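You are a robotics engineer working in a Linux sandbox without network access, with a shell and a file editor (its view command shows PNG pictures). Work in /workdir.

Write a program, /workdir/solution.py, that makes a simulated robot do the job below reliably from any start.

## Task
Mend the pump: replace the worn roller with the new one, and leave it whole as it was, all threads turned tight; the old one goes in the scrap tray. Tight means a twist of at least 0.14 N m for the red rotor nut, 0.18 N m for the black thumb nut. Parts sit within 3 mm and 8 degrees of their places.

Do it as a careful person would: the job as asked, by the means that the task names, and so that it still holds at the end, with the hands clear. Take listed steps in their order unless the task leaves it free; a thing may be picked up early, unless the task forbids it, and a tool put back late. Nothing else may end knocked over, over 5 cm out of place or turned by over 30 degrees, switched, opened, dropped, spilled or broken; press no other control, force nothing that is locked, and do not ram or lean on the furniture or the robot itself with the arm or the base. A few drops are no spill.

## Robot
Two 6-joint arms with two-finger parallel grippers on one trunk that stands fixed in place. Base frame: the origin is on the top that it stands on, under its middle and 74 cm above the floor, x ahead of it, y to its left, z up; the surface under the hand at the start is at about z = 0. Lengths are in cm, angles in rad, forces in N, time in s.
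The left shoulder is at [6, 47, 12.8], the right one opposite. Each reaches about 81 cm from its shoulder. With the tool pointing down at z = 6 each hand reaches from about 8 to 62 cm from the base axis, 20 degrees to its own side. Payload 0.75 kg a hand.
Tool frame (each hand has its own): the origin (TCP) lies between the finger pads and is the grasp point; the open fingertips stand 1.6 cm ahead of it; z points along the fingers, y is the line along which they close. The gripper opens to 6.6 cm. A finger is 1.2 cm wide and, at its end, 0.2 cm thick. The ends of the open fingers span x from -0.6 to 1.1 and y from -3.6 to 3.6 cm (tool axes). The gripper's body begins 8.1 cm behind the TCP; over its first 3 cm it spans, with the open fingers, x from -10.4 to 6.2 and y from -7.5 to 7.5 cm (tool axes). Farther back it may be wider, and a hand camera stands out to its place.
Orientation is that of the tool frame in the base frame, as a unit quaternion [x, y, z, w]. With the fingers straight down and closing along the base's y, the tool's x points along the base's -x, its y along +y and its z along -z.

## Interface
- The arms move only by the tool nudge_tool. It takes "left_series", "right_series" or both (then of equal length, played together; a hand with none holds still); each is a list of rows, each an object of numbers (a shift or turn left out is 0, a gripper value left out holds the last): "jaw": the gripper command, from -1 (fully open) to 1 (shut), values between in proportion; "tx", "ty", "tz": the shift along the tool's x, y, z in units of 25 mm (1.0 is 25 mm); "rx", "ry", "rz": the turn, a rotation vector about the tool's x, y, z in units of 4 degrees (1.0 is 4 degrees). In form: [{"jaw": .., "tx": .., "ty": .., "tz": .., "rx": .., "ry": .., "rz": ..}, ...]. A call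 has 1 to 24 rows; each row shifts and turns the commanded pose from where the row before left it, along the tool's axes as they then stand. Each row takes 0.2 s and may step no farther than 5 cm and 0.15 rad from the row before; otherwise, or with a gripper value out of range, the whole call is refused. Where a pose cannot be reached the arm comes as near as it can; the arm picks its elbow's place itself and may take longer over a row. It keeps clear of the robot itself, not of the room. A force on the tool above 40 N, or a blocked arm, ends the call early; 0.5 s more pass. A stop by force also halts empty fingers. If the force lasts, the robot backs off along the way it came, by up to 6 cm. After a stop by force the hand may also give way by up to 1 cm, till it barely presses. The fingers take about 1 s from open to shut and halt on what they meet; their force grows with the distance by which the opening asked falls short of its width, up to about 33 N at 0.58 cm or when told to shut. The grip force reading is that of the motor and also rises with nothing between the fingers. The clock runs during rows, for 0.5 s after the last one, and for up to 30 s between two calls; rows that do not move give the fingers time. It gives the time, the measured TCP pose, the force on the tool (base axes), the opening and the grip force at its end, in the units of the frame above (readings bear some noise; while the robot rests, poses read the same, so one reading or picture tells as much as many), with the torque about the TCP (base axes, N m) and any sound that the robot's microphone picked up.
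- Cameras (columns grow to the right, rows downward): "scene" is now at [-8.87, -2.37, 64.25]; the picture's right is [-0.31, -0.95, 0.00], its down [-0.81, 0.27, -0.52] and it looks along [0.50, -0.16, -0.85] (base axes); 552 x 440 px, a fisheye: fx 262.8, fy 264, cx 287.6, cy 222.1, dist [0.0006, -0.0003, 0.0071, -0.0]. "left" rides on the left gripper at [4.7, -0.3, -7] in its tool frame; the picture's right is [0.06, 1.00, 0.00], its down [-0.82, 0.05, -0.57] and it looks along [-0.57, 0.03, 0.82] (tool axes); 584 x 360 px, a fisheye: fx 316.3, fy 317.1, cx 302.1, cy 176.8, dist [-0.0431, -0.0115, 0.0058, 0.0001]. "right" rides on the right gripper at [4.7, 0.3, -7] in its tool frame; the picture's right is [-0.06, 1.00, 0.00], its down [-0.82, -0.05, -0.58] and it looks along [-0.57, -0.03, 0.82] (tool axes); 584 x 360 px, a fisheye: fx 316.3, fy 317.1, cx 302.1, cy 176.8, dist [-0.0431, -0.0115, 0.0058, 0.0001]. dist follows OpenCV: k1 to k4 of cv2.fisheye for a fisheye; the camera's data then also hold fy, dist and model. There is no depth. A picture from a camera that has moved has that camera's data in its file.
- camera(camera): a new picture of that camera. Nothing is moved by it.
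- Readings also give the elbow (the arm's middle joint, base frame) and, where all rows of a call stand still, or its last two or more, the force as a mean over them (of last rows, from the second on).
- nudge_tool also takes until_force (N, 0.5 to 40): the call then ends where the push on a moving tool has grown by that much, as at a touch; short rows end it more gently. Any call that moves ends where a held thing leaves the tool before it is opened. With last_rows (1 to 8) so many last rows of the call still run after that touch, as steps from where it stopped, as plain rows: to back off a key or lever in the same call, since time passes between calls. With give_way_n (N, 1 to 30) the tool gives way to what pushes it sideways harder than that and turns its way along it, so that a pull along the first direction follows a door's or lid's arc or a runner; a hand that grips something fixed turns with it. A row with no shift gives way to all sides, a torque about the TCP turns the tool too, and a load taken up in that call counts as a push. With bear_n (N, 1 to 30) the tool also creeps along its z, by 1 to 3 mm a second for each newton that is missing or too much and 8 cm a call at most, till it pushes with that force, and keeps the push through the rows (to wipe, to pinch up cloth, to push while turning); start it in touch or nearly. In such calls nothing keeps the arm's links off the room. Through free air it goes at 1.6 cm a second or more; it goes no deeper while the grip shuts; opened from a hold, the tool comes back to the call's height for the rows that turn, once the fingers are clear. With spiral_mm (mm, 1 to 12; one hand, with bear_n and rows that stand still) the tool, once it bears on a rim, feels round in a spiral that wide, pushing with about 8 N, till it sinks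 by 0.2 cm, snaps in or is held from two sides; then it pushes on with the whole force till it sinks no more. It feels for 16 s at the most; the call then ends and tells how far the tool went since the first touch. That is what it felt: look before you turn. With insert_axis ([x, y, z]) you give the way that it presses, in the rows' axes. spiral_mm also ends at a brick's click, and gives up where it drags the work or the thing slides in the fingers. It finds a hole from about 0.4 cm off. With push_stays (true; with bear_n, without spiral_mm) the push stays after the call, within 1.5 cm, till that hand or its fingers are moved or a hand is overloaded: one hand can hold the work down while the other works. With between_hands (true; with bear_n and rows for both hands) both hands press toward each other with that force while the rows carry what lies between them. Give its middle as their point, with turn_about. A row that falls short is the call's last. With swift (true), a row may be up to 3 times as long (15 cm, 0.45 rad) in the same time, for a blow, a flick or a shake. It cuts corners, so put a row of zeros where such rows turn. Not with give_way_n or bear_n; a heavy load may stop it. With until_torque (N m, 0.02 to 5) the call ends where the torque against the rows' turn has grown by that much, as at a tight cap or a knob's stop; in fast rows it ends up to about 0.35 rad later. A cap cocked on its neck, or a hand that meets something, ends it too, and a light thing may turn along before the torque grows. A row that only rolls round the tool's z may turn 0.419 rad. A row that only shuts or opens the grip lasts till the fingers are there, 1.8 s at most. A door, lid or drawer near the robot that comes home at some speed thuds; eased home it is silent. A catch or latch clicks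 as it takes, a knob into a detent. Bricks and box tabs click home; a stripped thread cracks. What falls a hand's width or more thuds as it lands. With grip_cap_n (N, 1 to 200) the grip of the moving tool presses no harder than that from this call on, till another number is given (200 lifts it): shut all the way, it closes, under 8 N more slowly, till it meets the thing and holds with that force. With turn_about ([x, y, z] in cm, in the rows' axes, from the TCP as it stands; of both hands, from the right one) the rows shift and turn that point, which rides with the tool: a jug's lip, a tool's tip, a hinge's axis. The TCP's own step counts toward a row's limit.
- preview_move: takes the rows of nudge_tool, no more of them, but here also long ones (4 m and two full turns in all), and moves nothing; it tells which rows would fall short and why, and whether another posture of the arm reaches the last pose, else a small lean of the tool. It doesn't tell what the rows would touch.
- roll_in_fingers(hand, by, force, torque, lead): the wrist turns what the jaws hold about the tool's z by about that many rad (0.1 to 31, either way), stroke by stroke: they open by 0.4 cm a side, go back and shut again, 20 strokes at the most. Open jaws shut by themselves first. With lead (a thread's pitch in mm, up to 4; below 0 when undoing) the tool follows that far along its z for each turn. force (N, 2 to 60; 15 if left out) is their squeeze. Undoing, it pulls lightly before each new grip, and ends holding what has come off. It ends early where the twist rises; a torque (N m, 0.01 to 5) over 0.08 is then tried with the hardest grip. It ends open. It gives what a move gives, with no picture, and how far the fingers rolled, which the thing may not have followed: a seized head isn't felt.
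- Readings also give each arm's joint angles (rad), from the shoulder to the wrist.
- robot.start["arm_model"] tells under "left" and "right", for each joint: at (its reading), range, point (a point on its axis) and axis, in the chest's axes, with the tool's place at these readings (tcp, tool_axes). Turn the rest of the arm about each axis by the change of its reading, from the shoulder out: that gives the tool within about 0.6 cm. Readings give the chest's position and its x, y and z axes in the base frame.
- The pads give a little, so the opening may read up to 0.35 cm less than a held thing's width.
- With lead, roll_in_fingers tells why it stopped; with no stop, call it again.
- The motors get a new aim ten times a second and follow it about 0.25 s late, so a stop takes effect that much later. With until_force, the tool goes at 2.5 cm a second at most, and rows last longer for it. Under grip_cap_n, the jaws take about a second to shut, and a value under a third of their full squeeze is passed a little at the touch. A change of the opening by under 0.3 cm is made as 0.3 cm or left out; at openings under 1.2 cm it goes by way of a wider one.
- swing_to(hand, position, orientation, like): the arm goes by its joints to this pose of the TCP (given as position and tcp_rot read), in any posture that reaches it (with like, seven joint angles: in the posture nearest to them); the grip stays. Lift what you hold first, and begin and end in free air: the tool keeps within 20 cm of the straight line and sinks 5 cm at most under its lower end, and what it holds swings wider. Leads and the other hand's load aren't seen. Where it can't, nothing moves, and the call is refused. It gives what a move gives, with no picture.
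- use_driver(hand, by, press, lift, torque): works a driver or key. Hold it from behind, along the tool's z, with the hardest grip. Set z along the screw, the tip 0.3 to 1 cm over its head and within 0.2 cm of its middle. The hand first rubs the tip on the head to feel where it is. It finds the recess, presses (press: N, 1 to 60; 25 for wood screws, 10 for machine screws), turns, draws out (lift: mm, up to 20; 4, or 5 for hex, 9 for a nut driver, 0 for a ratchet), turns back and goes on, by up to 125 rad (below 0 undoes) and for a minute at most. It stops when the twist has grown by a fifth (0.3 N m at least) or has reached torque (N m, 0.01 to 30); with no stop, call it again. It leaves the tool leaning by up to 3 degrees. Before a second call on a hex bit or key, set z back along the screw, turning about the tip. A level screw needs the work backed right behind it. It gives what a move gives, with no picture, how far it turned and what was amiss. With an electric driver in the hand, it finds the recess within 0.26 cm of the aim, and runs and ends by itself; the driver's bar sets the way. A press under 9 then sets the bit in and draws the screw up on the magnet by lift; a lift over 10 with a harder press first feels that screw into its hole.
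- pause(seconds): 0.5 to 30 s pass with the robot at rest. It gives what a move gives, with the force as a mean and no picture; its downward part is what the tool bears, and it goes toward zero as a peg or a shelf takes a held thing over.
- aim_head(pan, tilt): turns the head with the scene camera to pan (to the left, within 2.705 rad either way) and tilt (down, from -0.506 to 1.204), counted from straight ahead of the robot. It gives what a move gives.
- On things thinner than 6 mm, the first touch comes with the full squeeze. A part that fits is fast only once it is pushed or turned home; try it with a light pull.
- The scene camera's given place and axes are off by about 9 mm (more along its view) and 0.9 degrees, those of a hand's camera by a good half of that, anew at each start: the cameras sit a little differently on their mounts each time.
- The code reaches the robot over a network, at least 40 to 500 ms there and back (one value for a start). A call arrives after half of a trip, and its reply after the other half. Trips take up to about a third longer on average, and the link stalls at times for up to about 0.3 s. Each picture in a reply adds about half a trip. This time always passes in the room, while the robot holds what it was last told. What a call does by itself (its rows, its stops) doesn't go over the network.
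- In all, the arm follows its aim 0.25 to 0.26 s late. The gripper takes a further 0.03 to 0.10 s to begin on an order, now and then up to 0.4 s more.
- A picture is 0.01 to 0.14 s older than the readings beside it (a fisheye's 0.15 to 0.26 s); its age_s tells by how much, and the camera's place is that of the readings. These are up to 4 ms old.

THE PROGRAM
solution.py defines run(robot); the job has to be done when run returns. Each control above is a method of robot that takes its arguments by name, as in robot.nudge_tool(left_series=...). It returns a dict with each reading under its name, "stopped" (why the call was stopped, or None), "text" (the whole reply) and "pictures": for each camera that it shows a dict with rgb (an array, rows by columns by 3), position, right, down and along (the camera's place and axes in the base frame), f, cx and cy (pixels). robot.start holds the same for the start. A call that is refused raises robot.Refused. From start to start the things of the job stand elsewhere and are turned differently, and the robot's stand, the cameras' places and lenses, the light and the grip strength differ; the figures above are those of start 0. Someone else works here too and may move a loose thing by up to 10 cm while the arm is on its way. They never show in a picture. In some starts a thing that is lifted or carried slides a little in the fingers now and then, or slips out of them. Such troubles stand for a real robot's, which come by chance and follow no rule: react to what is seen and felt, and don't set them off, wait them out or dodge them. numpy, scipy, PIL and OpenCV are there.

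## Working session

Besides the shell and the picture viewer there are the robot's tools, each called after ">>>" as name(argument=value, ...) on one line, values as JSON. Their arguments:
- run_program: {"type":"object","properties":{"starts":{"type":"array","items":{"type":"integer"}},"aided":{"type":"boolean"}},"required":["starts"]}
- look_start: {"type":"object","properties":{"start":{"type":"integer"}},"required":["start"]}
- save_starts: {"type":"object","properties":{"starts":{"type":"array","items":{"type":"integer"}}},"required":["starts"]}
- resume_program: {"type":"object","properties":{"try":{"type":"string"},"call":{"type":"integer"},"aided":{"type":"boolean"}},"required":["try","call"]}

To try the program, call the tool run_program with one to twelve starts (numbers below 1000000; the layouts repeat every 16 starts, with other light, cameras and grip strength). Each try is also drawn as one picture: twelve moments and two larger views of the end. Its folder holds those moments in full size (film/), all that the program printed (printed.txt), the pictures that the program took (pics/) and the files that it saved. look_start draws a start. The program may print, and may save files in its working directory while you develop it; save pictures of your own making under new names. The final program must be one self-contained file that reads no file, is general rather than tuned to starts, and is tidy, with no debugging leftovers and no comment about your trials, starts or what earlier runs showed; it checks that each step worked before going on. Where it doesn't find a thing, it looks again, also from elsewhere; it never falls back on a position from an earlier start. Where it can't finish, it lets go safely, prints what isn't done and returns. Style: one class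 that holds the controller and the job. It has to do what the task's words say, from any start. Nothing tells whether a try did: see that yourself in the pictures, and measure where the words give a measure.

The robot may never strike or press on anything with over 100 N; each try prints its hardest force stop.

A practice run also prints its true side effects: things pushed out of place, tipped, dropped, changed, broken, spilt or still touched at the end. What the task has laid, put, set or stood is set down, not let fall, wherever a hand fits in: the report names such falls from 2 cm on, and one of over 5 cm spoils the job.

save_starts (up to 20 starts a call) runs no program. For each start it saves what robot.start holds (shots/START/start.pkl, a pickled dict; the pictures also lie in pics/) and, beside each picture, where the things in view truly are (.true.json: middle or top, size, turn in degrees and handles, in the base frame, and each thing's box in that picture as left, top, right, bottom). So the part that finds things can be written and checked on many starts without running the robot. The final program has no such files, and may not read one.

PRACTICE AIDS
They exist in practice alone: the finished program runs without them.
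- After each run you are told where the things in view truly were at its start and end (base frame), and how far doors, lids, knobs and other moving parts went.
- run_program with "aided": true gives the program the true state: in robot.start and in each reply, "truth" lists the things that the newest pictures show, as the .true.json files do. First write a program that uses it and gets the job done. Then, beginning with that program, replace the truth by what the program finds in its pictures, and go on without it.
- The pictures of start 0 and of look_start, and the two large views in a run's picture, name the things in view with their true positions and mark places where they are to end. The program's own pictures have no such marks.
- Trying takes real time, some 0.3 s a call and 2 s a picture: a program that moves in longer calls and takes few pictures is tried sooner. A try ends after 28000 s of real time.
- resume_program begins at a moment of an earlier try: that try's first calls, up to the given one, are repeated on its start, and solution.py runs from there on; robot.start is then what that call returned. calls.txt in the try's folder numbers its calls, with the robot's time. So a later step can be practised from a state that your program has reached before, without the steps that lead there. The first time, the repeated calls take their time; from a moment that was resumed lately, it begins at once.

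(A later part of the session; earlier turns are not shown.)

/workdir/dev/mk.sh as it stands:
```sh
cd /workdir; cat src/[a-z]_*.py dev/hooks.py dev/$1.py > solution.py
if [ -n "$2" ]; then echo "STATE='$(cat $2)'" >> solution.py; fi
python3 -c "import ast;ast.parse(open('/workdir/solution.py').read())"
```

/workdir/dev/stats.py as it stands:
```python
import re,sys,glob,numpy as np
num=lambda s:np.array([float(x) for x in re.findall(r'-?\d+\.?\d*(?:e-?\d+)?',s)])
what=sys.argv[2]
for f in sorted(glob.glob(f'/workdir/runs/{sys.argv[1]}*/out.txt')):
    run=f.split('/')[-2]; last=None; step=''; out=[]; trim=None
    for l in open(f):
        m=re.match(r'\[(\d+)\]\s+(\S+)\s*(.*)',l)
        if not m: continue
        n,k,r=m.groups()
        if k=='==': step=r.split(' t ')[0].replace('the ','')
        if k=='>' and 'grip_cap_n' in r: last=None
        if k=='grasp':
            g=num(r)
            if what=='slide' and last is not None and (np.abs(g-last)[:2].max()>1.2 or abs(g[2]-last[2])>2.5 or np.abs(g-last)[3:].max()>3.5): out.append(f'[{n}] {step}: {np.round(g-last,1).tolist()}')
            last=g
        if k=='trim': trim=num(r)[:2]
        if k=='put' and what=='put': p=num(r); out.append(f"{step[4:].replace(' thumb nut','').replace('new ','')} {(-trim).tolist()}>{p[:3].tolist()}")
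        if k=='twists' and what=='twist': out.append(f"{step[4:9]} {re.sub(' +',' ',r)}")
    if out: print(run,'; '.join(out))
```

```bash
cd /workdir; sed -n 345,700p src/e_job.py
```

```text
    def yaws_at_pump(self, part):
        return np.array([0.0, np.pi]) if "roller" in part.name else part.yaws

    def reach_for(self, part, hand):
        """Puts the open fingers round a part that is on the pump."""
        options = [(abs(wrapped(yaw)) * 0.5, hand, grasp_at(part, part.seat, yaw)) for yaw in self.yaws_at_pump(part)]
        goal = self.choose(options)[1]
        if goal is None:
            raise RuntimeError(f"the {hand} arm can't reach the {part.name}")
        self.travel(hand, raised(goal, 4), self.room_for(part))
        view = self.picture(hand)
        self.sight_pump(view)
        place = self.sight_part(view, part, part.place, scatter(0.05, 0.05, 0.3, 0.01, 0.01, 0.01))
        part.place = part.place if place is None else place
        goal = grasp_at(part, raised(part.seat, part.place[2, 3] - part.seat[2, 3]), yaw_of(goal) - heading(part.seat))
        self.trim(hand, raised(goal, self.tool(hand)[2, 3] - goal[2, 3]), within=0.15, tries=3)
        self.move(hand, goal, pace=1.0)
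        self.settle(hand, goal)

    def stroke(self, hand, part, way, **options):
        """Winds the open fingers back, grips the nut and turns it by nearly a whole turn."""
        place = np.r_[part.seat[:2, 3], part.place[2, 3] + part.grip]
        if way * self.roll(hand) > 0.3 - ROLL_LIMIT:
            self.twirl(hand, -way * ROLL_LIMIT, part.width + 1.1, place)
            if np.linalg.norm(self.tool(hand)[:3, 3] - place) > 0.55:
                self.settle(hand, pointing_down(place, yaw_of(self.tool(hand))))
                self.ease(hand)
        start = self.roll(hand)
        reply = self.twirl(hand, way * ROLL_LIMIT, 0, None if way > 0 else place, **options)
        if self.opening(hand) < part.width - 0.5:
            self.set_jaw(hand, self.room_for(part))
            raise RuntimeError(f"the fingers slipped off the {part.name}")
        height = part.place[2, 3] - part.seat[2, 3] - (self.roll(hand) - start) * PITCH / (2 * np.pi)
        part.place = raised(part.seat, np.clip(height, 0, THREAD))
        self.note("   stroke", round(height, 2), "off", np.round(10 * (self.tool(hand)[:3, 3] - place), 1))  # DEV
        return reply

    def take_off(self, part):
        """Takes a part off the pump, unscrewing it if it is a nut."""
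        hand = self.hand_for(part)
        self.reach_for(part, hand)
        if part.tight:
            turns = (part.seat[2, 3] + THREAD - part.place[2, 3]) / PITCH
            for _ in range(int(np.clip(np.ceil((turns + 0.3) * np.pi / ROLL_LIMIT), 2, 7))):
                self.stroke(hand, part, -1, grip_cap_n=24)
        self.grip(hand, part)
        self.take(hand, part)
        start, place = self.tool(hand), part.place
        try:
            self.move(hand, raised(start, 1.6), pace=0.5)
        finally:
            if self.reading["stopped"] and part.state == "held":
                self.let_go(hand, "fitted")
        if self.check_load(self.picture(hand))[2, 3] < place[2, 3] + 0.5:
            self.let_go(hand, "fitted")
            raise RuntimeError(f"the {part.name} hasn't come off")
        self.move(hand, raised(start, max(part.entry, 1.0) + 1.2), raised(start, TRAVEL_HEIGHT - start[2, 3]), pace=1.5)

    def seat_of(self, part):
        """Where a part comes to rest when it is put on: a nut on its thread's start."""
        if "roller" in part.name:
            return self.rotor @ rolled(np.eye(4), (self.worn_pin - 2) * np.pi / 2) @ pose([-PIN_CIRCLE, 0, 6.2])
        return self.rotor @ part.seat if part.name == "disc" else raised(part.seat, THREAD if part.tight else 0.0)

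    def pose_to_fit(self, part, hand):
        arm, seat = self.arms[hand], self.seat_of(part)
        if part.period:
            options = self.placings(hand, seat, True)
        else:
            wound_back = [self.bearing(hand, seat[:3, 3]) + ROLL_LIMIT - 0.2]
            yaws = wound_back if part.tight else heading(seat) + self.yaws_at_pump(part)
            options = [(index, hand, pose(seat[:3, 3], UP * yaw) @ inv(arm.grasp)) for index, yaw in enumerate(yaws)]
        goal = self.choose(options)[1]
        if goal is None or not self.holds_well(hand):
            arm.unsure = True
            raise RuntimeError(f"the {hand} hand can't fit the {part.name} as it holds it")
        return goal

    def check_rotor(self, hand, bare=None):
        """Measures how the rotor is turned, from where neither the fingers nor their load hide it."""
        for x in (3.0, 1.5, 4.5):
            view = self.look_from(hand, [x, 0, 16.5], 0.0)
            self.sight_pump(view)
            if self.sight_rotor(view, bare):
                return view
        raise RuntimeError("the rotor isn't to be made out")

    def load_offset(self, part, hand):
        """Measures how far the held part is from its seat."""
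        view = self.picture(hand)
        self.check_load(view)
        self.sight_pump(view)
        offset = (self.tool(hand) @ self.arms[hand].grasp - self.seat_of(part))[:3, 3]
        self.note("   offset", np.round(10 * offset, 1), self.reading[hand + "_ft_force"])  # DEV
        return offset

    def back_off(self, part, hand):
        """Lifts a held part that hasn't gone on, and gives the try up."""
        height = (self.seat_of(part) - self.tool(hand) @ self.arms[hand].grasp)[2, 3] + part.entry + 1.5
        self.move(hand, raised(self.tool(hand), height), pace=0.7)
        raise RuntimeError(f"the {part.name} didn't go on")

    def thread_on(self, part, hand):
        """Slips a held part over the tip of its pin, and gives the tool's pose with the part all the way down."""
        self.travel(hand, raised(self.pose_to_fit(part, hand), part.entry + 3.0))
        self.load_offset(part, hand)
        aside = np.zeros(3)
        for _ in range(4):
            self.travel(hand, shifted(self.pose_to_fit(part, hand), aside + UP * (part.entry + 0.7)))
            height = self.load_offset(part, hand)[2]
            goal, hole = shifted(self.pose_to_fit(part, hand), aside), self.arms[hand].grasp[:3, 3]
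            self.trim(hand, raised(goal, height), hole, within=0.1 if part.period else 0.05, tries=6)
            goal = shifted(self.tool(hand), apply(goal, hole) - apply(self.tool(hand), hole))
            self.move(hand, raised(goal, part.entry - 1.05), pace=0.25)
            miss = self.load_offset(part, hand)
            self.note("   put", np.round(10 * miss, 1))  # DEV
            if miss[2] < part.entry - 0.16:
                return shifted(goal, -aside)
            aside -= np.clip(0.5 * miss * [1, 1, 0], -0.1, 0.1)
        self.back_off(part, hand)

    def put_on(self, part, hand):
        """Puts a held part on the pump and keeps hold of it; a nut gets its first turn while it bears on its stud."""
        if part.name in ("disc", "new roller"):
            self.check_rotor(hand, self.worn_pin if part.name == "new roller" else None)
        goal = self.thread_on(part, hand)
        if part.tight:
            self.twirl(hand, ROLL_LIMIT, 0, self.seat_of(part)[:3, 3] + UP * (self.arms[hand].grasp[2, 3] - 0.4))
            miss = self.load_offset(part, hand)
            if miss[2] < 0.25 and np.linalg.norm(miss[:2]) < 0.5:
                return
        else:
            for depth in (0.4, 1.0):
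                self.move(hand, raised(goal, -depth), pace=0.4)
                self.note("   home", np.round(10 * gap(goal, self.tool(hand))[:3], 1), self.reading[hand + "_ft_force"])  # DEV
                if self.tool(hand)[2, 3] < goal[2, 3] + (0.25 if depth < 1 else 0.35):
                    return
        self.back_off(part, hand)

    def is_seated(self, part, hand):
        """Draws the open hand up and looks whether a part sits in its place."""
        self.move(hand, raised(self.tool(hand), 4.0), pace=1.5)
        view = self.picture(hand)
        self.sight_pump(view)
        seat = part.seat if part.tight else self.seat_of(part)
        place = self.sight_part(view, part, seat, scatter(0.15, 0.15, 0.3, 0.03, 0.03, 0.03))
        if place is not None:
            part.place = place
            self.note("   seated", np.round(10 * (place - seat)[:3, 3], 1))  # DEV
        return place is not None and apart(place, seat) < 0.4 and abs(place[2, 3] - seat[2, 3]) < 0.5

    def turn_rotor_back(self, hand):
        """Turns the rotor, by the disc in the hand, to where it stood at first."""
        yaw = heading(self.rotor)
        if abs(yaw) > 0.035:
            self.move(hand, pose(turn=-UP * yaw) @ self.tool(hand), pace=0.3)
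            self.rotor = np.eye(4)

    def nut_height(self, part, hand):
        """How far the nut between the fingers stands over its seat."""
        place = self.sight_part(self.picture(hand), part, part.place, scatter(0.1, 0.1, 0.2, 0.02, 0.02, 0.01))
        part.place = part.place if place is None else place
        return part.place[2, 3] - part.seat[2, 3]

    def tighten(self, part, hand):
        """Turns a seated nut on in small steps, and tells whether it took well over the twist that it needs."""
        place = part.seat[:3, 3] + UP * part.grip
        self.twirl(hand, self.roll(hand) - np.clip(self.roll(hand) + 1.0, -1.0, 1.0), part.width + 1.1, place)
        self.settle(hand, pointing_down(place, yaw_of(self.tool(hand))))
        self.ease(hand)
        self.grip(hand, part)
        twists, roll = [0.0], self.roll(hand)
        while len(twists) < 14 and np.mean(twists[-2:]) < 2 * part.tight and apart(self.tool(hand), part.seat) < 0.4:
            roll += 0.16 if twists[-1] < part.tight else 0.08
            self.twirl(hand, min(roll, ROLL_LIMIT), 0)
            twists.append(-self.read_pose(hand)[:3, 2] @ self.reading[hand + "_torque"])
        self.note("   twists", np.round(twists, 2), "off", round(apart(self.tool(hand), part.seat), 2))  # DEV
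        self.ease(hand)
        self.set_jaw(hand, part.width + 1.1)
        return np.mean(sorted(twists)[-2:]) > 1.6 * part.tight

    def screw_down(self, part, hand):
        """Runs a nut that rests on its thread down, and tightens it."""
        for count in range(13):
            reply = self.stroke(hand, part, 1, grip_cap_n=200, until_torque=0.12)
            if reply["stopped"] or reply[hand + "_torque"][2] > 0.2 or count > 7:
                if self.nut_height(part, hand) < 0.25 and self.tighten(part, hand):
                    return
        raise RuntimeError(f"the {part.name} doesn't get tight")

    # ------------------------------------------------------------ the steps of the job

    def look_on_pump(self, part):
        """Looks whether a part that has gone astray sits on its pin or lies over it, and notes it if so."""
        hand, seat = self.hand_for(part), self.seat_of(part)
        if part.state != "lost" or part.place is None or apart(part.place, seat) > 4:
            return
        view = self.look_from(hand, seat[:3, 3] + UP * (part.grip + 5), self.yaws_at_pump(part)[0] if part.period else 0.0)
        self.sight_pump(view)
        fits = [match(view, part.solids, seat, scatter(0.15, 0.15, 0.4, 0.03, 0.03, 0.03), 8)]
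        if part.period:
            starts = [raised(seat, height) @ pose(turn=turn) for height in (0.6, 1.2, 1.8)
                      for turn in 0.15 * np.vstack([0 * UP, np.eye(3)[:2], -np.eye(3)[:2]])]
            fits.append(match(view, part.solids, seat, scatter(1, 1, 1, 0.2, 0.2, 0.1), 14, starts))
        place = self.best_fit(view, part, fits)
        if place is not None:
            home = apart(place, seat) < 0.4 and -0.9 < place[2, 3] - seat[2, 3] < 0.4 and tilt(place) < 0.14
            part.state, part.place = "fitted" if home else "loose", place

    def remove(self, part):
        """Takes a part off the pump and puts it on the bench."""
        self.look_on_pump(part)
        if part.state == "fitted":
            self.take_off(part)
        if part.state != "held":
            self.pick_up(part, self.hand_for(part))
        self.set_aside(part, self.hand_for(part))

    def find_worn_roller(self):
        hand = self.hand_for(self.parts["disc"])
        view = self.look_from(hand, [-1.0 + self.setbacks, 0, 15.5], 0.0)
        self.sight_pump(view)
        if not self.sight_rotor(view, search=True):
            raise RuntimeError("the rollers aren't to be made out")
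        rings = np.array([[[*(pin + 0.62 * PINS[k] / PIN_CIRCLE), 8.4] for k in range(4)] for pin in PINS])
        rgb = np.median(sample(view.rgb, pixels_of(view, apply(self.rotor, rings))), axis=1)
        brown = (rgb[:, 0] - rgb[:, 2]) / (rgb.sum(1) + 30)
        self.note("   brown", brown)  # DEV
        if brown.max() < np.median(brown) + 0.08:
            raise RuntimeError("none of the rollers looks worn")
        self.worn_pin = int(np.argmax(brown))
        worn = self.parts["worn roller"]
        worn.seat = worn.place = self.parts["new roller"].seat = self.seat_of(worn)

    def is_over_tray(self, hand):
        """Whether the hand's camera sees the tray's colours all round the place where its middle should be."""
        masks = self.bench_masks(self.past_load(self.picture(hand)), TRAY_FLOOR)
        near = masks["seen"] & (np.linalg.norm(GRID - self.tray[:2, 3], axis=-1) < 2.8)
        inside = (masks["yellow"] | masks["amber"] | masks["brown"])[near]
        self.note("   over tray", near.sum(), inside.sum())  # DEV
        return inside.sum() > max(0.9 * near.sum(), 80)

    def is_in_tray(self, part, hand):
        self.find(part, hand)
        return np.all(np.abs(apply(inv(self.tray) @ part.place, UP * part.middle)) < [*TRAY_HALF, 2.5])

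    def scrap(self, part):
        """Sees to it that the worn roller is off its pin and lies in the tray."""
        self.look_on_pump(part)
        if part.state == "fitted":
            self.take_off(part)
        if not any(map(self.sight_tray, self.survey(at_once=not self.setbacks))):
            raise RuntimeError("the scrap tray isn't to be seen")
        hand = self.nearer_hand(self.tray[:3, 3])
        if part.state != "held" and self.is_in_tray(part, hand):
            return
        self.fetch(part, hand)
        goal = self.choose(self.placings(hand, raised(self.tray, TRAY_FLOOR)), part.width + 1.0)[1]
        if goal is None:
            raise RuntimeError("the scrap tray is out of reach")
        self.travel(hand, raised(goal, 7))
        if not self.is_over_tray(hand):
            raise RuntimeError("the scrap tray is no longer where it was")
        self.lower(hand, goal)
        if not self.is_in_tray(part, hand):
            raise RuntimeError(f"the {part.name} isn't in the tray")

    def refit(self, part):
        """Puts a part on the pump, and screws it tight if it is a nut."""
        hand = self.hand_for(part)
        self.look_on_pump(part)
        if part.state != "fitted":
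            self.fetch(part, hand)
            self.put_on(part, hand)
            if part.name == "disc":
                self.turn_rotor_back(hand)
            self.let_go(hand, "fitted", keep_shut=bool(part.tight))
        elif part.tight:
            self.reach_for(part, hand)
        if part.tight:
            self.screw_down(part, hand)
        if not self.is_seated(part, hand):
            part.state = part.state if part.tight else "lost"
            raise RuntimeError(f"the {part.name} doesn't sit in its place")

    def clear(self, hand):
        """Puts down what a hand still holds, and draws it back."""
        if self.arms[hand].holds:
            self.set_aside(self.parts[self.arms[hand].holds], hand)
        self.rest(hand)

    def steps(self):
        *covers, worn, new = self.parts.values()
        steps = [("find the pump", self.find_pump)]
        steps += [(f"calibrate the {hand} arm", self.calibrate, hand) for hand in HANDS[::-1]]
        steps += [(f"take off the {part.name}", self.remove, part) for part in covers]
        steps += [("find the worn roller", self.find_worn_roller), ("scrap the worn roller", self.scrap, worn)]
        steps += [(f"fit the {part.name}", self.refit, part) for part in [new, *covers[::-1]]]
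        return steps + [("check the scrap tray", self.scrap, worn)]

    def attempt(self, title, step, *arguments):
        """Tries a step until it works, each time with the fingers free of the pump, and tells whether it did."""
        for self.setbacks in range(TRIES):
            try:
                self.tag = title; self.note("==", title, self.setbacks, "t", self.reading["time"])  # DEV
                for hand, arm in self.arms.items():
                    if not arm.holds and self.reading[hand + "_grasp_force"] > 12:
                        self.set_jaw(hand, self.opening(hand) + 1.1)
                step(*arguments)
                return True
            except (RuntimeError, ValueError, self.robot.Refused) as trouble:
                print(f"{title}: {trouble}")
                self.note("!!", trouble, "" if isinstance(trouble, RuntimeError) else traceback.format_exc())  # DEV
        return False

    def mend(self):
        steps = self.steps()
        while steps and self.attempt(*steps[0]):
            steps.pop(0)
            self.step_done(len(steps))  # DEV
        for hand in HANDS:
            self.attempt(f"clear the {hand} hand", self.clear, hand)
        print("Not done: " + "; ".join(step[0] for step in steps) if steps else "The pump is mended.")
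```

```bash
cd /workdir; sh dev/mk.sh e1; cat dev/e2.py; cat dev/ov.py; cat dev/L.sh; cat dev/ed.py
```

```text
# drops things on purpose, to practise picking them up again
RATE=0.03
def _truth_of(m,tag):
    T=m.robot.camera(camera='scene').get('truth') or []
    c=np.r_[np.round((m.errors[:2]-[29.7,3])/5)*5+[29.7,3],0]
    m.note('   TRUE',tag,'; '.join(f"{t['name'][-10:]} {np.round(np.array(t['centre'])-c,1).tolist()} y{t['yaw']:.0f} t{t['tilt']:.0f}" for t in T if 'centre' in t and any(n in t['name'] for n in('nut','roller','disc','guard'))))
_send=PumpMender.send
def _send2(self,hand,poses,jaw=None,**o):
    arm=self.arms[hand]
    if not hasattr(self,'rng'): self.rng=np.random.default_rng(int(abs(self.robot.start['pictures']['scene']['rgb'].astype(int).sum()))); self.dropped=[]
    if arm.holds and jaw is None and len(poses)>3 and (self.tag,) not in self.dropped:
        part=self.parts[arm.holds]; low=(self.tool(hand)@arm.grasp)
        hits=np.flatnonzero(self.rng.random(len(poses))<RATE)
        zs=[(self.modelled(hand,p,self.errors)@arm.grasp) for p in poses]
        hits=[k for k in hits if zs[k][2,3]>(part.seat[2,3]+part.entry+0.8 if apart(zs[k],part.seat)<3 else 1.5)]
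        if hits:
            k=hits[0]; rows=self.rows(arm.command,poses[:k+4][:24])
            try:
                for r in rows[k:]: r['jaw']=jaw_for(part.width+0.5)
                self.call('nudge_tool',**{hand+'_series':rows})
            except self.robot.Refused: return _send(self,hand,poses,jaw,**o)
            self.dropped.append((self.tag,)); arm.command=None; self.set_jaw(hand,0)
            self.note('!! DROP',part.name,np.round(zs[k][:3,3],1))
            try: self.lose(hand)
            finally: checkpoint(self,f'drop{len(self.dropped)}')
    return _send(self,hand,poses,jaw,**o)
PumpMender.send=_send2
_attempt=PumpMender.attempt
def _survey_truth(m):
    for h in HANDS: m.rest(h)
    _truth_of(m,'after')
    m.scene_view(); m.look_from('right',[-3,-3,20],0.0)
    T=m._truth or []; c=np.r_[np.round((m.errors[:2]-[29.7,3])/5)*5+[29.7,3],0]
    m.note('   TRUE hand','; '.join(f"{t['name'][-10:]} {np.round(np.array(t['centre'])-c,1).tolist()} y{t['yaw']:.0f} t{t['tilt']:.0f}" for t in T if 'centre' in t and any(n in t['name'] for n in('nut','roller','disc','guard'))))
def job(m):
    global RATE
    RATE=0.09
    for title,step,*a in m.steps()[:10]:
        m.tag=title; m.note('==',title)
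        for m.setbacks in range(3):
            try: step(*a); break
            except RuntimeError as e:
                m.note('!!',e)
                if 'slipped out' in str(e): _survey_truth(m); break
        m.step_done(m.__dict__.get('left',16)-1)
def run(robot): dev_run(robot,job)
import pickle,sys,glob,os,numpy as np,cv2
_src=''.join(open(f).read() for f in sorted(glob.glob('/workdir/src/[a-z]_*.py'))); open('/tmp/all_src.py','w').write(_src); exec(compile(_src,'/tmp/all_src.py','exec'),globals())
sys.path.insert(0,'/workdir/dev'); from m import mont
np.set_printoptions(precision=2,suppress=True,linewidth=200)
_L={}
def LOG(run):
    if run not in _L: _L[run]=pickle.load(open(sorted(glob.glob(f'/workdir/runs/{run}*'))[0]+'/log.pkl','rb'))
    return _L[run]
def V(run,i):
    e=LOG(run)[i]; v=make_view(e['pic']); v.camera=e['camera']; v.tool=e['tool']; v.hand=e['hand']; v.e=e; v.raw=e['rgb']
    v.hidden=np.unpackbits(e['hidden'])[:v.hidden.size].reshape(v.hidden.shape)*255
    if v.hand!='scene': v.opening=e['reading'][v.hand+'_gripper_width']
    return v
def circ(c,r,n=40,a0=0,a1=2*np.pi):
    a=np.linspace(a0,a1,n); return np.c_[c[0]+r*np.cos(a),c[1]+r*np.sin(a),c[2]+0*a]
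def crop(v,centre,half,sc,curves=(),pts=(),gain=1):
    c=np.round(pixels_of(v,np.array([centre],float))[0]).astype(int) if len(centre)==3 else np.array(centre,int)
    M=np.array([[sc,0,-(c[0]-half)*sc],[0,sc,-(c[1]-half)*sc]],float)
    im=cv2.warpAffine(np.clip(v.raw*float(gain),0,255).astype(np.uint8),M,(2*half*sc,2*half*sc),flags=cv2.INTER_CUBIC)
    for cu in curves:
        for p in pixels_of(v,cu)*sc+M[:,2]: cv2.circle(im,tuple(np.round(p).astype(int).tolist()),1,(0,255,0),-1)
    for P,col in pts:
        for p in P*sc+M[:,2]: cv2.circle(im,tuple(np.round(p).astype(int).tolist()),1,col,-1)
    return im
import json
def S(i,cam='scene'):
    s=pickle.load(open(f'/workdir/shots/{i}/start.pkl','rb')); v=make_view(s['pictures'][cam]); v.camera=v.given; v.raw=s['pictures'][cam]['rgb']; v.start=s; v.hand=cam; v.T={}
    for f in glob.glob(f'/workdir/shots/{i}/pics/*.true.json'):
        d=json.load(open(f)); d=d['things'] if isinstance(d,dict) and 'things' in d else d
        for t in d:
            if 'centre' in t and not (t['name']=='roller' and t['centre'][2]>3): v.T[t['name']]=t
    return v
def mender(run,state='end'):
    import base64,zlib
    m=PumpMender.__new__(PumpMender); vars(m).update(pickle.loads(zlib.decompress(base64.b64decode(open(sorted(glob.glob(f'/workdir/runs/{run}*'))[0]+f'/state_{state}.txt').read()))))
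    for n,p in make_parts().items():
        o=m.parts[n]; p.state,p.place,p.seat=o.state,o.place,o.seat; m.parts[n]=p
    PumpMender.note=lambda s,*a,view=None,fit=None: print(*a); PumpMender.keep=lambda s,v:None
    return m
def at(m,run,i):
    e=LOG(run)[i]; m.reading=e['reading']; m.errors=e['errors']
    for n,(s,p) in e['states'].items(): m.parts[n].state,m.parts[n].place=s,p
    for h,(a,g) in e['holds'].items(): m.arms[h].holds,m.arms[h].grasp=a,g
    return V(run,i)
def maskim(M):
    k=np.zeros(GRID.shape[:2]+(3,),np.uint8); k[M['seen']]=(90,90,90)
    for n,c in (('bench',(60,80,120)),('amber',(255,150,0)),('yellow',(255,255,0)),('white',(255,255,255)),('red',(255,0,0)),('blue',(0,0,255)),('black',(0,60,0)),('brown',(120,60,0))): k[M[n]]=c
    return k[::-1,::-1]
def save(ims,cols,sc=1):
    H=max(i.shape[0] for i in ims); W=max(i.shape[1] for i in ims); ims=[np.pad(i,((0,H-i.shape[0]),(0,W-i.shape[1]),(0,0))) for i in ims]; ims+=[0*ims[0]]*(-len(ims)%cols)
    im=np.vstack([np.hstack(ims[i:i+cols]) for i in range(0,len(ims),cols)]); cv2.imwrite('/workdir/view/a.png',cv2.resize(im,None,fx=sc,fy=sc,interpolation=cv2.INTER_AREA)[...,::-1])
def dots(v):
    im=v.raw.copy()
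    for a,b in v.e.get('fits',[]):
        for P,col in ((a,(255,0,0)),(b,(0,255,0))):
            for p in P: cv2.circle(im,tuple(np.round(p).astype(int).tolist()),1,col,-1)
    return im
#!/bin/sh
# L.sh run from to [width]
sed 's/np.float64//g; s/nudge_tool/N/; s/(the readings are from after the stop)//; s/; the commanded pose is now the measured one//' /workdir/runs/$1*/out.txt | awk -F'[][]' -v a=$2 -v b=$3 '$2>=a && $2<=b' | tr -s ' ' | cut -c1-${4:-200}
class F:
    def __init__(s,p): s.p='/workdir/'+p; s.s=open(s.p).read()
    def rep(s,a,b,n=1):
        assert s.s.count(a)==n,(a,s.s.count(a)); s.s=s.s.replace(a,b); return s
    def between(s,a,b,new):
        i=s.s.index(a); j=s.s.index(b,i) if b else len(s.s); s.s=s.s[:i]+new+s.s[j:]; return s
    def __enter__(s): return s
    def __exit__(s,t,*a):
        if t is None: open(s.p,'w').write(s.s)
```

>>> run_program(starts=[48,49,51,52,54,56,57,58], aided=true)

```text
start 48: the program ran to its end; ended at 907 s after 442 calls; force stops 0; side effects: none; picture: runs/023_start48/film.png
truly, at the start (base frame, cm): steel rotor middle [29.7, 3.0, 7.3], turned -90.0 degrees; roller middle [38.5, -5.6, 1.1], turned 44.0 degrees; blue rotor disc middle [29.7, 3.0, 8.9], turned -90.0 degrees; amber pump guard middle [29.7, 3.0, 11.7], turned -90.0 degrees; black thumb nut middle [29.7, 9.0, 13.0], turned -90.0 degrees; black thumb nut middle [29.7, -3.0, 13.0], turned -90.0 degrees; worn roller middle [27.8, 3.0, 7.3], turned -90.0 degrees; scrap tray top [30.2, -16.6, 0.4], turned -41.0 degrees; scrap tray middle [30.2, -16.6, 1.4], turned -41.0 degrees; leaflet middle [51.5, 9.6, 13.3], turned -90.0 degrees; filling nozzle middle [27.2, 40.2, 3.4], turned 90.0 degrees; green piston middle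 [32.2, 40.2, 4.0], turned 90.0 degrees; filling nozzle middle [27.2, 45.0, 3.4], turned 90.0 degrees; red piston middle [32.2, 45.0, 4.0], turned 90.0 degrees; grey parts block middle [29.7, 45.0, 1.4], turned -90.0 degrees; purple nozzle cap middle [19.7, 45.0, 0.8], turned 90.0 degrees
truly, at the end (base frame, cm): steel rotor middle [29.7, 3.0, 7.3], turned -91.0 degrees; roller middle [27.8, 3.0, 7.3], turned -151.0 degrees; roller middle [29.7, 1.1, 7.3], turned -91.0 degrees; blue rotor disc middle [29.7, 3.0, 8.9], turned -90.0 degrees; amber pump guard middle [29.7, 3.0, 11.7], turned -90.0 degrees; black thumb nut middle [29.7, 9.0, 13.0], turned -78.0 degrees; black thumb nut middle [29.7, -3.0, 13.0], turned 177.0 degrees; worn roller middle [30.3, -16.1, 1.5], turned -85.0 degrees; scrap tray top [30.2, -16.6, 0.4], turned -41.0 degrees; green piston middle [32.2, 40.2, 4.0], turned 90.0 degrees; filling nozzle middle [27.2, 40.2, 3.4], turned 90.0 degrees; red piston middle [32.2, 45.0, 4.0], turned 90.0 degrees; filling nozzle middle [27.2, 45.0, 3.4], turned 90.0 degrees; yellow piston middle [32.2, 49.8, 4.0], turned 90.0 degrees; grey parts block middle [29.7, 45.0, 1.4], turned -90.0 degrees; filling nozzle middle [27.2, 49.8, 3.4], turned 90.0 degrees
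The pump is mended.

start 49: the program ran to its end; ended at 730 s after 388 calls; force stops 0; side effects: none; picture: runs/023_start49/film.png
truly, at the start (base frame, cm): steel rotor middle [29.7, -7.0, 7.3], turned -90.0 degrees; roller middle [8.6, -7.2, 1.1], turned -86.0 degrees; blue rotor disc middle [29.7, -7.0, 8.9], turned -90.0 degrees; amber pump guard middle [29.7, -7.0, 11.7], turned -90.0 degrees; black thumb nut middle [29.7, -1.0, 13.0], turned -90.0 degrees; black thumb nut middle [29.7, -13.0, 13.0], turned -90.0 degrees; worn roller middle [27.8, -7.0, 7.3], turned -90.0 degrees; scrap tray top [31.8, -25.9, 0.4], turned -110.0 degrees; scrap tray middle [31.8, -25.9, 1.4], turned -110.0 degrees; leaflet middle [52.7, -5.0, 13.3], turned -89.0 degrees; filling nozzle middle [27.2, 30.2, 3.4], turned 90.0 degrees; green piston middle [32.2, 30.2, 4.0], turned 90.0 degrees; filling nozzle middle [27.2, 35.0, 3.4], turned 90.0 degrees; red piston middle [32.2, 35.0, 4.0], turned 90.0 degrees; grey parts block middle [29.7, 35.0, 1.4], turned -90.0 degrees; purple nozzle cap middle [19.7, 35.0, 0.8], turned 90.0 degrees
truly, at the end (base frame, cm): steel rotor middle [29.7, -7.0, 7.3], turned -88.0 degrees; roller middle [27.8, -7.1, 7.3], turned -53.0 degrees; blue rotor disc middle [29.8, -7.0, 8.9], turned -88.0 degrees; amber pump guard middle [29.7, -7.0, 11.7], turned -90.0 degrees; black thumb nut middle [29.7, -1.0, 13.0], turned 175.0 degrees; black thumb nut middle [29.7, -13.0, 13.0], turned -22.0 degrees; worn roller middle [31.8, -26.3, 1.5], turned -104.0 degrees; scrap tray top [31.8, -25.9, 0.4], turned -110.0 degrees; green piston middle [32.2, 30.2, 4.0], turned 90.0 degrees; red piston middle [32.2, 35.0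, 4.0], turned 90.0 degrees; filling nozzle middle [27.2, 30.2, 3.4], turned 90.0 degrees; filling nozzle middle [27.2, 35.0, 3.4], turned 90.0 degrees; yellow piston middle [32.2, 39.8, 4.0], turned 90.0 degrees; filling nozzle middle [27.2, 39.8, 3.4], turned 90.0 degrees; grey parts block middle [29.7, 35.0, 1.4], turned -90.0 degrees; scrap tray middle [31.8, -25.9, 1.4], turned -110.0 degrees
The pump is mended.

start 51: the program ran to its end; ended at 958 s after 467 calls; force stops 0; side effects: none; picture: runs/023_start51/film.png
truly, at the start (base frame, cm): steel rotor middle [29.7, 3.0, 7.3], turned -90.0 degrees; roller middle [20.8, 6.4, 1.1], turned 77.0 degrees; blue rotor disc middle [29.7, 3.0, 8.9], turned -90.0 degrees; amber pump guard middle [29.7, 3.0, 11.7], turned -90.0 degrees; black thumb nut middle [29.7, 9.0, 13.0], turned -90.0 degrees; black thumb nut middle [29.7, -3.0, 13.0], turned -90.0 degrees; worn roller middle [27.8, 3.0, 7.3], turned -90.0 degrees; scrap tray top [23.4, -15.1, 0.4], turned -126.0 degrees; scrap tray middle [23.4, -15.1, 1.4], turned -126.0 degrees; leaflet middle [53.6, 3.0, 13.3], turned -90.0 degrees; green piston middle [32.2, 40.2, 4.0], turned 90.0 degrees; filling nozzle middle [27.2, 40.2, 3.4], turned 90.0 degrees; red piston middle [32.2, 45.0, 4.0], turned 90.0 degrees; filling nozzle middle [27.2, 45.0, 3.4], turned 90.0 degrees; grey parts block middle [29.7, 45.0, 1.4], turned -90.0 degrees; yellow piston middle [32.2, 49.8, 4.0], turned 90.0 degrees
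truly, at the end (base frame, cm): steel rotor middle [29.7, 3.0, 7.3], turned -88.0 degrees; roller middle [27.8, 2.9, 7.3], turned -115.0 degrees; roller middle [29.8, 1.1, 7.3], turned -88.0 degrees; blue rotor disc middle [29.8, 3.0, 8.9], turned -88.0 degrees; amber pump guard middle [29.7, 3.0, 11.7], turned -90.0 degrees; black thumb nut middle [29.7, 9.0, 13.0], turned 146.0 degrees; black thumb nut middle [29.7, -3.0, 13.0], turned 141.0 degrees; worn roller middle [23.0, -15.1, 1.5], turned 56.0 degrees; scrap tray top [23.4, -15.1, 0.4], turned -126.0 degrees; green piston middle [32.2, 40.2, 4.0], turned 90.0 degrees; filling nozzle middle [27.2, 40.2, 3.4], turned 90.0 degrees; red piston middle [32.2, 45.0, 4.0], turned 90.0 degrees; filling nozzle middle [27.2, 45.0, 3.4], turned 90.0 degrees; yellow piston middle [32.2, 49.8, 4.0], turned 90.0 degrees; grey parts block middle [29.7, 45.0, 1.4], turned -90.0 degrees; filling nozzle middle [27.2, 49.8, 3.4], turned 90.0 degrees
scrap the worn roller: the worn roller isn't in the tray
The pump is mended.

start 52: the program ran to its end; ended at 936 s after 424 calls; force stops 0; side effects: none; picture: runs/023_start52/film.png
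truly, at the start (base frame, cm): steel rotor middle [34.7, 3.0, 7.3], turned -90.0 degrees; roller middle [18.2, -1.2, 1.1], turned 141.0 degrees; blue rotor disc middle [34.7, 3.0, 8.9], turned -90.0 degrees; amber pump guard middle [34.7, 3.0, 11.7], turned -90.0 degrees; black thumb nut middle [34.7, 9.0, 13.0], turned -90.0 degrees; black thumb nut middle [34.7, -3.0, 13.0], turned -90.0 degrees; worn roller middle [32.8, 3.0, 7.3], turned -90.0 degrees; scrap tray top [24.2, -13.1, 0.4], turned 73.0 degrees; scrap tray middle [24.2, -13.1, 1.4], turned 73.0 degrees; leaflet middle [51.9, -2.0, 13.3], turned -86.0 degrees; filling nozzle middle [32.2, 40.2, 3.4], turned 90.0 degrees; yellow pump cylinder middle [-2.3, -13.5, 2.8], turned -86.0 degrees; green piston middle [37.2, 40.2, 4.0], turned 90.0 degrees; filling nozzle middle [32.2, 45.0, 3.4], turned 90.0 degrees; red piston middle [37.2, 45.0, 4.0], turned 90.0 degrees; purple nozzle cap middle [24.7, 45.0, 0.8], turned 90.0 degrees
truly, at the end (base frame, cm): steel rotor middle [34.7, 3.0, 7.3], turned -89.0 degrees; roller middle [32.9, 2.9, 7.3], turned -144.0 degrees; roller middle [34.8, 1.1, 7.3], turned -89.0 degrees; blue rotor disc middle [34.7, 2.9, 8.9], turned -89.0 degrees; amber pump guard middle [34.7, 3.0, 11.7], turned -90.0 degrees; black thumb nut middle [34.7, 9.0, 13.0], turned -168.0 degrees; black thumb nut middle [34.7, -3.0, 13.0], turned -5.0 degrees; worn roller middle [24.1, -13.2, 1.5], turned 90.0 degrees; scrap tray top [24.2, -13.1, 0.4], turned 73.0 degrees; filling nozzle middle [32.2, 40.2, 3.4], turned 90.0 degrees; green piston middle [37.2, 40.2, 4.0], turned 90.0 degrees; filling nozzle middle [32.2, 45.0, 3.4], turned 90.0 degrees; red piston middle [37.2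, 45.0, 4.0], turned 90.0 degrees; grey parts block middle [34.7, 45.0, 1.4], turned -90.0 degrees; filling nozzle middle [32.2, 49.8, 3.4], turned 90.0 degrees; yellow piston middle [37.2, 49.8, 4.0], turned 90.0 degrees
The pump is mended.

start 54: the program ran to its end; ended at 748 s after 425 calls; force stops 0; side effects: none; picture: runs/023_start54/film.png
truly, at the start (base frame, cm): steel rotor middle [34.7, -7.0, 7.3], turned -90.0 degrees; roller middle [35.9, -21.9, 1.1], turned -122.0 degrees; roller middle [36.6, -7.0, 7.3], turned -90.0 degrees; roller middle [34.7, -5.1, 7.3], turned -90.0 degrees; blue rotor disc middle [34.7, -7.0, 8.9], turned -90.0 degrees; amber pump guard middle [34.7, -7.0, 11.7], turned -90.0 degrees; black thumb nut middle [34.7, -1.0, 13.0], turned -90.0 degrees; black thumb nut middle [34.7, -13.0, 13.0], turned -90.0 degrees; worn roller middle [32.8, -7.0, 7.3], turned -90.0 degrees; scrap tray top [40.6, -34.5, 0.4], turned -84.0 degrees; yellow piston middle [37.2, 39.8, 4.0], turned 90.0 degrees; filling nozzle middle [32.2, 39.8, 3.4], turned 90.0 degrees; red piston middle [37.2, 35.0, 4.0], turned 90.0 degrees; filling nozzle middle [32.2, 35.0, 3.4], turned 90.0 degrees; green piston middle [37.2, 30.2, 4.0], turned 90.0 degrees; leaflet middle [58.5, 59.0, 13.3], turned -90.0 degrees
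truly, at the end (base frame, cm): steel rotor middle [34.7, -7.0, 7.3], turned -91.0 degrees; roller middle [32.8, -6.9, 7.3], turned -61.0 degrees; blue rotor disc middle [34.7, -7.0, 8.9], turned -91.0 degrees; amber pump guard middle [34.7, -7.0, 11.7], turned -90.0 degrees; black thumb nut middle [34.7, -1.0, 13.0], turned 176.0 degrees; black thumb nut middle [34.7, -13.0, 13.0], turned 59.0 degrees; worn roller middle [40.4, -34.9, 1.5], turned 92.0 degrees; scrap tray top [40.6, -34.5, 0.4], turned -84.0 degrees; filling nozzle middle [32.2, 30.2, 3.4], turned 90.0 degrees; green piston middle [37.2, 30.2, 4.0], turned 90.0 degrees; filling nozzle middle [32.2, 35.0, 3.4], turned 90.0 degrees; red piston middle [37.2, 35.0, 4.0], turned 90.0 degrees; filling nozzle middle [32.2, 39.8, 3.4], turned 90.0 degrees; yellow piston middle [37.2, 39.8, 4.0], turned 90.0 degrees; grey parts block middle [34.7, 35.0, 1.4], turned -90.0 degrees; scrap tray middle [40.6, -34.5, 1.4], turned -84.0 degrees
fit the left thumb nut: the left thumb nut didn't go on
The pump is mended.

start 56: the program ran to its end; ended at 799 s after 389 calls; force stops 0; side effects: none; picture: runs/023_start56/film.png
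truly, at the start (base frame, cm): steel rotor middle [29.7, -2.0, 7.3], turned -90.0 degrees; roller middle [20.7, -26.0, 1.1], turned -84.0 degrees; blue rotor disc middle [29.7, -2.0, 8.9], turned -90.0 degrees; amber pump guard middle [29.7, -2.0, 11.7], turned -90.0 degrees; black thumb nut middle [29.7, 4.0, 13.0], turned -90.0 degrees; black thumb nut middle [29.7, -8.0, 13.0], turned -90.0 degrees; scrap tray top [33.6, -24.8, 0.4], turned -93.0 degrees; scrap tray middle [33.6, -24.8, 1.4], turned -93.0 degrees; leaflet middle [53.6, -2.0, 13.3], turned -90.0 degrees; filling nozzle middle [27.2, 35.2, 3.4], turned 90.0 degrees; green piston middle [32.2, 35.2, 4.0], turned 90.0 degrees; filling nozzle middle [27.2, 40.0, 3.4], turned 90.0 degrees; red piston middle [32.2, 40.0, 4.0], turned 90.0 degrees; grey parts block middle [29.7, 40.0, 1.4], turned -90.0 degrees
truly, at the end (base frame, cm): steel rotor middle [29.7, -2.0, 7.3], turned -91.0 degrees; roller middle [27.8, -1.9, 7.3], turned -137.0 degrees; blue rotor disc middle [29.7, -2.0, 8.9], turned -90.0 degrees; amber pump guard middle [29.7, -2.0, 11.7], turned -90.0 degrees; black thumb nut middle [29.7, 4.0, 13.0], turned 63.0 degrees; black thumb nut middle [29.7, -8.0, 13.0], turned 63.0 degrees; worn roller middle [33.3, -24.8, 1.5], turned -87.0 degrees; scrap tray top [33.6, -24.8, 0.4], turned -93.0 degrees; green piston middle [32.2, 35.2, 4.0], turned 90.0 degrees; filling nozzle middle [27.2, 35.2, 3.4], turned 90.0 degrees; red piston middle [32.2, 40.0, 4.0], turned 90.0 degrees; filling nozzle middle [27.2, 40.0, 3.4], turned 90.0 degrees; yellow piston middle [32.2, 44.8, 4.0], turned 90.0 degrees; filling nozzle middle [27.2, 44.8, 3.4], turned 90.0 degrees; grey parts block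 middle [29.7, 40.0, 1.4], turned -90.0 degrees; scrap tray middle [33.6, -24.8, 1.4], turned -93.0 degrees
The pump is mended.

start 57: the program ran to its end; ended at 876 s after 396 calls; force stops 0; side effects: none; picture: runs/023_start57/film.png
truly, at the start (base frame, cm): steel rotor middle [34.7, -2.0, 7.3], turned -90.0 degrees; roller middle [39.6, -13.8, 1.1], turned 142.0 degrees; blue rotor disc middle [34.7, -2.0, 8.9], turned -90.0 degrees; amber pump guard middle [34.7, -2.0, 11.7], turned -90.0 degrees; black thumb nut middle [34.7, 4.0, 13.0], turned -90.0 degrees; black thumb nut middle [34.7, -8.0, 13.0], turned -90.0 degrees; worn roller middle [32.8, -2.0, 7.3], turned -90.0 degrees; scrap tray top [35.0, -26.4, 0.4], turned -133.0 degrees; scrap tray middle [35.0, -26.4, 1.4], turned -133.0 degrees; leaflet middle [54.6, 5.9, 13.3], turned -83.0 degrees; filling nozzle middle [32.2, 35.2, 3.4], turned 90.0 degrees; green piston middle [37.2, 35.2, 4.0], turned 90.0 degrees; yellow pump cylinder middle [-2.3, -18.5, 2.8], turned -86.0 degrees; filling nozzle middle [32.2, 40.0, 3.4], turned 90.0 degrees; red piston middle [37.2, 40.0, 4.0], turned 90.0 degrees; grey parts block middle [34.7, 40.0, 1.4], turned -90.0 degrees
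truly, at the end (base frame, cm): steel rotor middle [34.7, -2.0, 7.3], turned -92.0 degrees; roller middle [32.8, -1.9, 7.3], turned -173.0 degrees; roller middle [34.6, -3.9, 7.3], turned -92.0 degrees; blue rotor disc middle [34.7, -2.0, 8.9], turned -92.0 degrees; amber pump guard middle [34.7, -1.9, 11.7], turned -90.0 degrees; black thumb nut middle [34.7, 4.0, 13.0], turned 74.0 degrees; black thumb nut middle [34.7, -8.0, 13.0], turned 71.0 degrees; worn roller middle [35.1, -26.7, 1.5], turned -120.0 degrees; scrap tray top [35.0, -26.4, 0.4], turned -133.0 degrees; filling nozzle middle [32.2, 35.2, 3.4], turned 90.0 degrees; green piston middle [37.2, 35.2, 4.0], turned 90.0 degrees; filling nozzle middle [32.2, 40.0, 3.4], turned 90.0 degrees; red piston middle [37.2, 40.0, 4.0], turned 90.0 degrees; filling nozzle middle [32.2, 44.8, 3.4], turned 90.0 degrees; yellow piston middle [37.2, 44.8, 4.0], turned 90.0 degrees; scrap tray middle [35.0, -26.4, 1.4], turned -133.0 degrees
The pump is mended.

start 58: the program ran to its end; ended at 804 s after 431 calls; force stops 0; side effects: none; picture: runs/023_start58/film.png
truly, at the start (base frame, cm): steel rotor middle [29.7, -2.0, 7.3], turned -90.0 degrees; roller middle [30.5, 11.6, 1.1], turned -53.0 degrees; blue rotor disc middle [29.7, -2.0, 8.9], turned -90.0 degrees; amber pump guard middle [29.7, -2.0, 11.7], turned -90.0 degrees; black thumb nut middle [29.7, 4.0, 13.0], turned -90.0 degrees; black thumb nut middle [29.7, -8.0, 13.0], turned -90.0 degrees; worn roller middle [27.8, -2.0, 7.3], turned -90.0 degrees; scrap tray top [25.6, -30.6, 0.4], turned 177.0 degrees; leaflet middle [50.5, -4.4, 13.3], turned -90.0 degrees; scrap tray middle [25.6, -30.6, 1.4], turned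 177.0 degrees; filling nozzle middle [27.2, 35.2, 3.4], turned 90.0 degrees; green piston middle [32.2, 35.2, 4.0], turned 90.0 degrees; filling nozzle middle [27.2, 40.0, 3.4], turned 90.0 degrees; red piston middle [32.2, 40.0, 4.0], turned 90.0 degrees; grey parts block middle [29.7, 40.0, 1.4], turned -90.0 degrees
truly, at the end (base frame, cm): steel rotor middle [29.7, -2.0, 7.3], turned -83.0 degrees; roller middle [27.8, -2.1, 7.3], turned -63.0 degrees; blue rotor disc middle [29.7, -1.9, 8.9], turned -84.0 degrees; amber pump guard middle [29.8, -2.0, 11.7], turned -90.0 degrees; black thumb nut middle [29.7, 4.0, 13.0], turned 64.0 degrees; black thumb nut middle [29.7, -8.0, 13.0], turned 68.0 degrees; worn roller middle [25.6, -30.7, 1.5], turned -26.0 degrees; scrap tray top [25.6, -30.5, 0.4], turned 177.0 degrees; green piston middle [32.2, 35.2, 4.0], turned 90.0 degrees; filling nozzle middle [27.2, 35.2, 3.4], turned 90.0 degrees; red piston middle [32.2, 40.0, 4.0], turned 90.0 degrees; filling nozzle middle [27.2, 40.0, 3.4], turned 90.0 degrees; yellow piston middle [32.2, 44.8, 4.0], turned 90.0 degrees; filling nozzle middle [27.2, 44.8, 3.4], turned 90.0 degrees; grey parts block middle [29.7, 40.0, 1.4], turned -90.0 degrees; scrap tray middle [25.6, -30.5, 1.4], turned 177.0 degrees
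fit the new roller: the new roller is no longer where it was
The pump is mended.
```

```bash
cd /workdir; for s in 51 54 58; do echo "--- $s"; grep -E '==|!!|Error' runs/023_start$s/out.txt | cut -c1-150; done; python3 dev/stats.py 023 twist | cut -c1-200
```

```text
--- 51
[0] == find the pump 0 t 0.0
[6] == calibrate the right arm 0 t 8.1
[16] == calibrate the left arm 0 t 24.9
[27] == take off the left thumb nut 0 t 44.8
[57] == take off the right thumb nut 0 t 128.3
[87] == take off the guard 0 t 216.7
[108] == take off the rotor nut 0 t 251.9
[141] == take off the disc 0 t 345.9
[160] == find the worn roller 0 t 373.7
[162] == scrap the worn roller 0 t 377.7
[203] !! the worn roller isn't in the tray 
[203] == scrap the worn roller 1 t 444.3
[222] == fit the new roller 0 t 479.4
[250] == fit the disc 0 t 523.0
[273] == fit the rotor nut 0 t 555.7
[325] == fit the guard 0 t 666.2
[347] == fit the right thumb nut 0 t 695.5
[393] == fit the left thumb nut 0 t 803.4
[441] == check the scrap tray 0 t 907.1
[466] == clear the left hand 0 t 953.1
[466] == clear the right hand 0 t 953.1
--- 54
[0] == find the pump 0 t 0.0
[6] == calibrate the right arm 0 t 7.3
[16] == calibrate the left arm 0 t 20.4
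[27] == take off the left thumb nut 0 t 36.9
[58] == take off the right thumb nut 0 t 117.8
[92] == take off the guard 0 t 203.0
[107] == take off the rotor nut 0 t 220.8
[137] == take off the disc 0 t 299.9
[154] == find the worn roller 0 t 323.2
[156] == scrap the worn roller 0 t 326.4
[177] == fit the new roller 0 t 352.6
[205] == fit the disc 0 t 386.6
[229] == fit the rotor nut 0 t 416.6
[272] == fit the guard 0 t 505.6
[293] == fit the right thumb nut 0 t 526.8
[336] == fit the left thumb nut 0 t 610.0
[370] !! the left thumb nut didn't go on 
[370] == fit the left thumb nut 1 t 647.8
[417] == check the scrap tray 0 t 730.0
[423] == clear the left hand 0 t 740.8
[423] == clear the right hand 0 t 740.8
--- 58
[0] == find the pump 0 t 0.0
[6] == calibrate the right arm 0 t 7.7
[16] == calibrate the left arm 0 t 22.4
[27] == take off the left thumb nut 0 t 40.6
[57] == take off the right thumb nut 0 t 121.2
[91] == take off the guard 0 t 209.1
[107] == take off the rotor nut 0 t 232.6
[137] == take off the disc 0 t 313.8
[153] == find the worn roller 0 t 338.4
[155] == scrap the worn roller 0 t 341.7
[173] == fit the new roller 0 t 364.3
[199] !! the new roller is no longer where it was 
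[199] == fit the new roller 1 t 406.7
[246] == fit the disc 0 t 470.6
[270] == fit the rotor nut 0 t 497.9
[317] == fit the guard 0 t 590.3
[339] == fit the right thumb nut 0 t 614.7
[380] == fit the left thumb nut 0 t 698.6
[426] == check the scrap tray 0 t 793.0
[430] == clear the left hand 0 t 799.7
[430] == clear the right hand 0 t 799.7
023_start48 rotor [0. 0.21 0.25 0.32] off 0.05; right [0. 0.25 0.28 0.36 0.37] off 0.14; left  [0. 0.33 0.38 0.38] off 0.1
023_start49 rotor [0. 0.23 0.28 0.31] off 0.03; right [0. 0.18 0.25 0.32 0.36 0.43] off 0.02; left  [0. 0.34 0.4 ] off 0.07
023_start51 rotor [0. 0.25 0.31 0.44] off 0.04; right [0. 0.29 0.36 0.38] off 0.02; left  [0. 0.28 0.33 0.38 0.41] off 0.07
023_start52 rotor [0. 0.2 0.25 0.26 0.36] off 0.06; right [0. 0.29 0.37 0.43] off 0.08; left  [0. 0.31 0.36 0.39] off 0.06
023_start54 rotor [0. 0.34 0.47] off 0.1; right [0. 0.3 0.36 0.38] off 0.06; left  [0. 0.22 0.27 0.32 0.41] off 0.09
023_start56 rotor [0. 0.25 0.31 0.28] off 0.06; right [0. 0.44 0.5 ] off 0.1; left  [0. 0.34 0.39] off 0.09
023_start57 rotor [0. 0.22 0.27 0.28 0.32] off 0.02; right [0. 0.19 0.26 0.29 0.38 0.43] off 0.02; left  [0. 0.29 0.27 0.14 0.4 0.45] off 0.02
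023_start58 rotor [0. 0.17 0.24 0.28 0.27 0.37] off 0.04; right [0. 0.33 0.42] off 0.1; left  [0. 0.51 0.55] off 0.09
```

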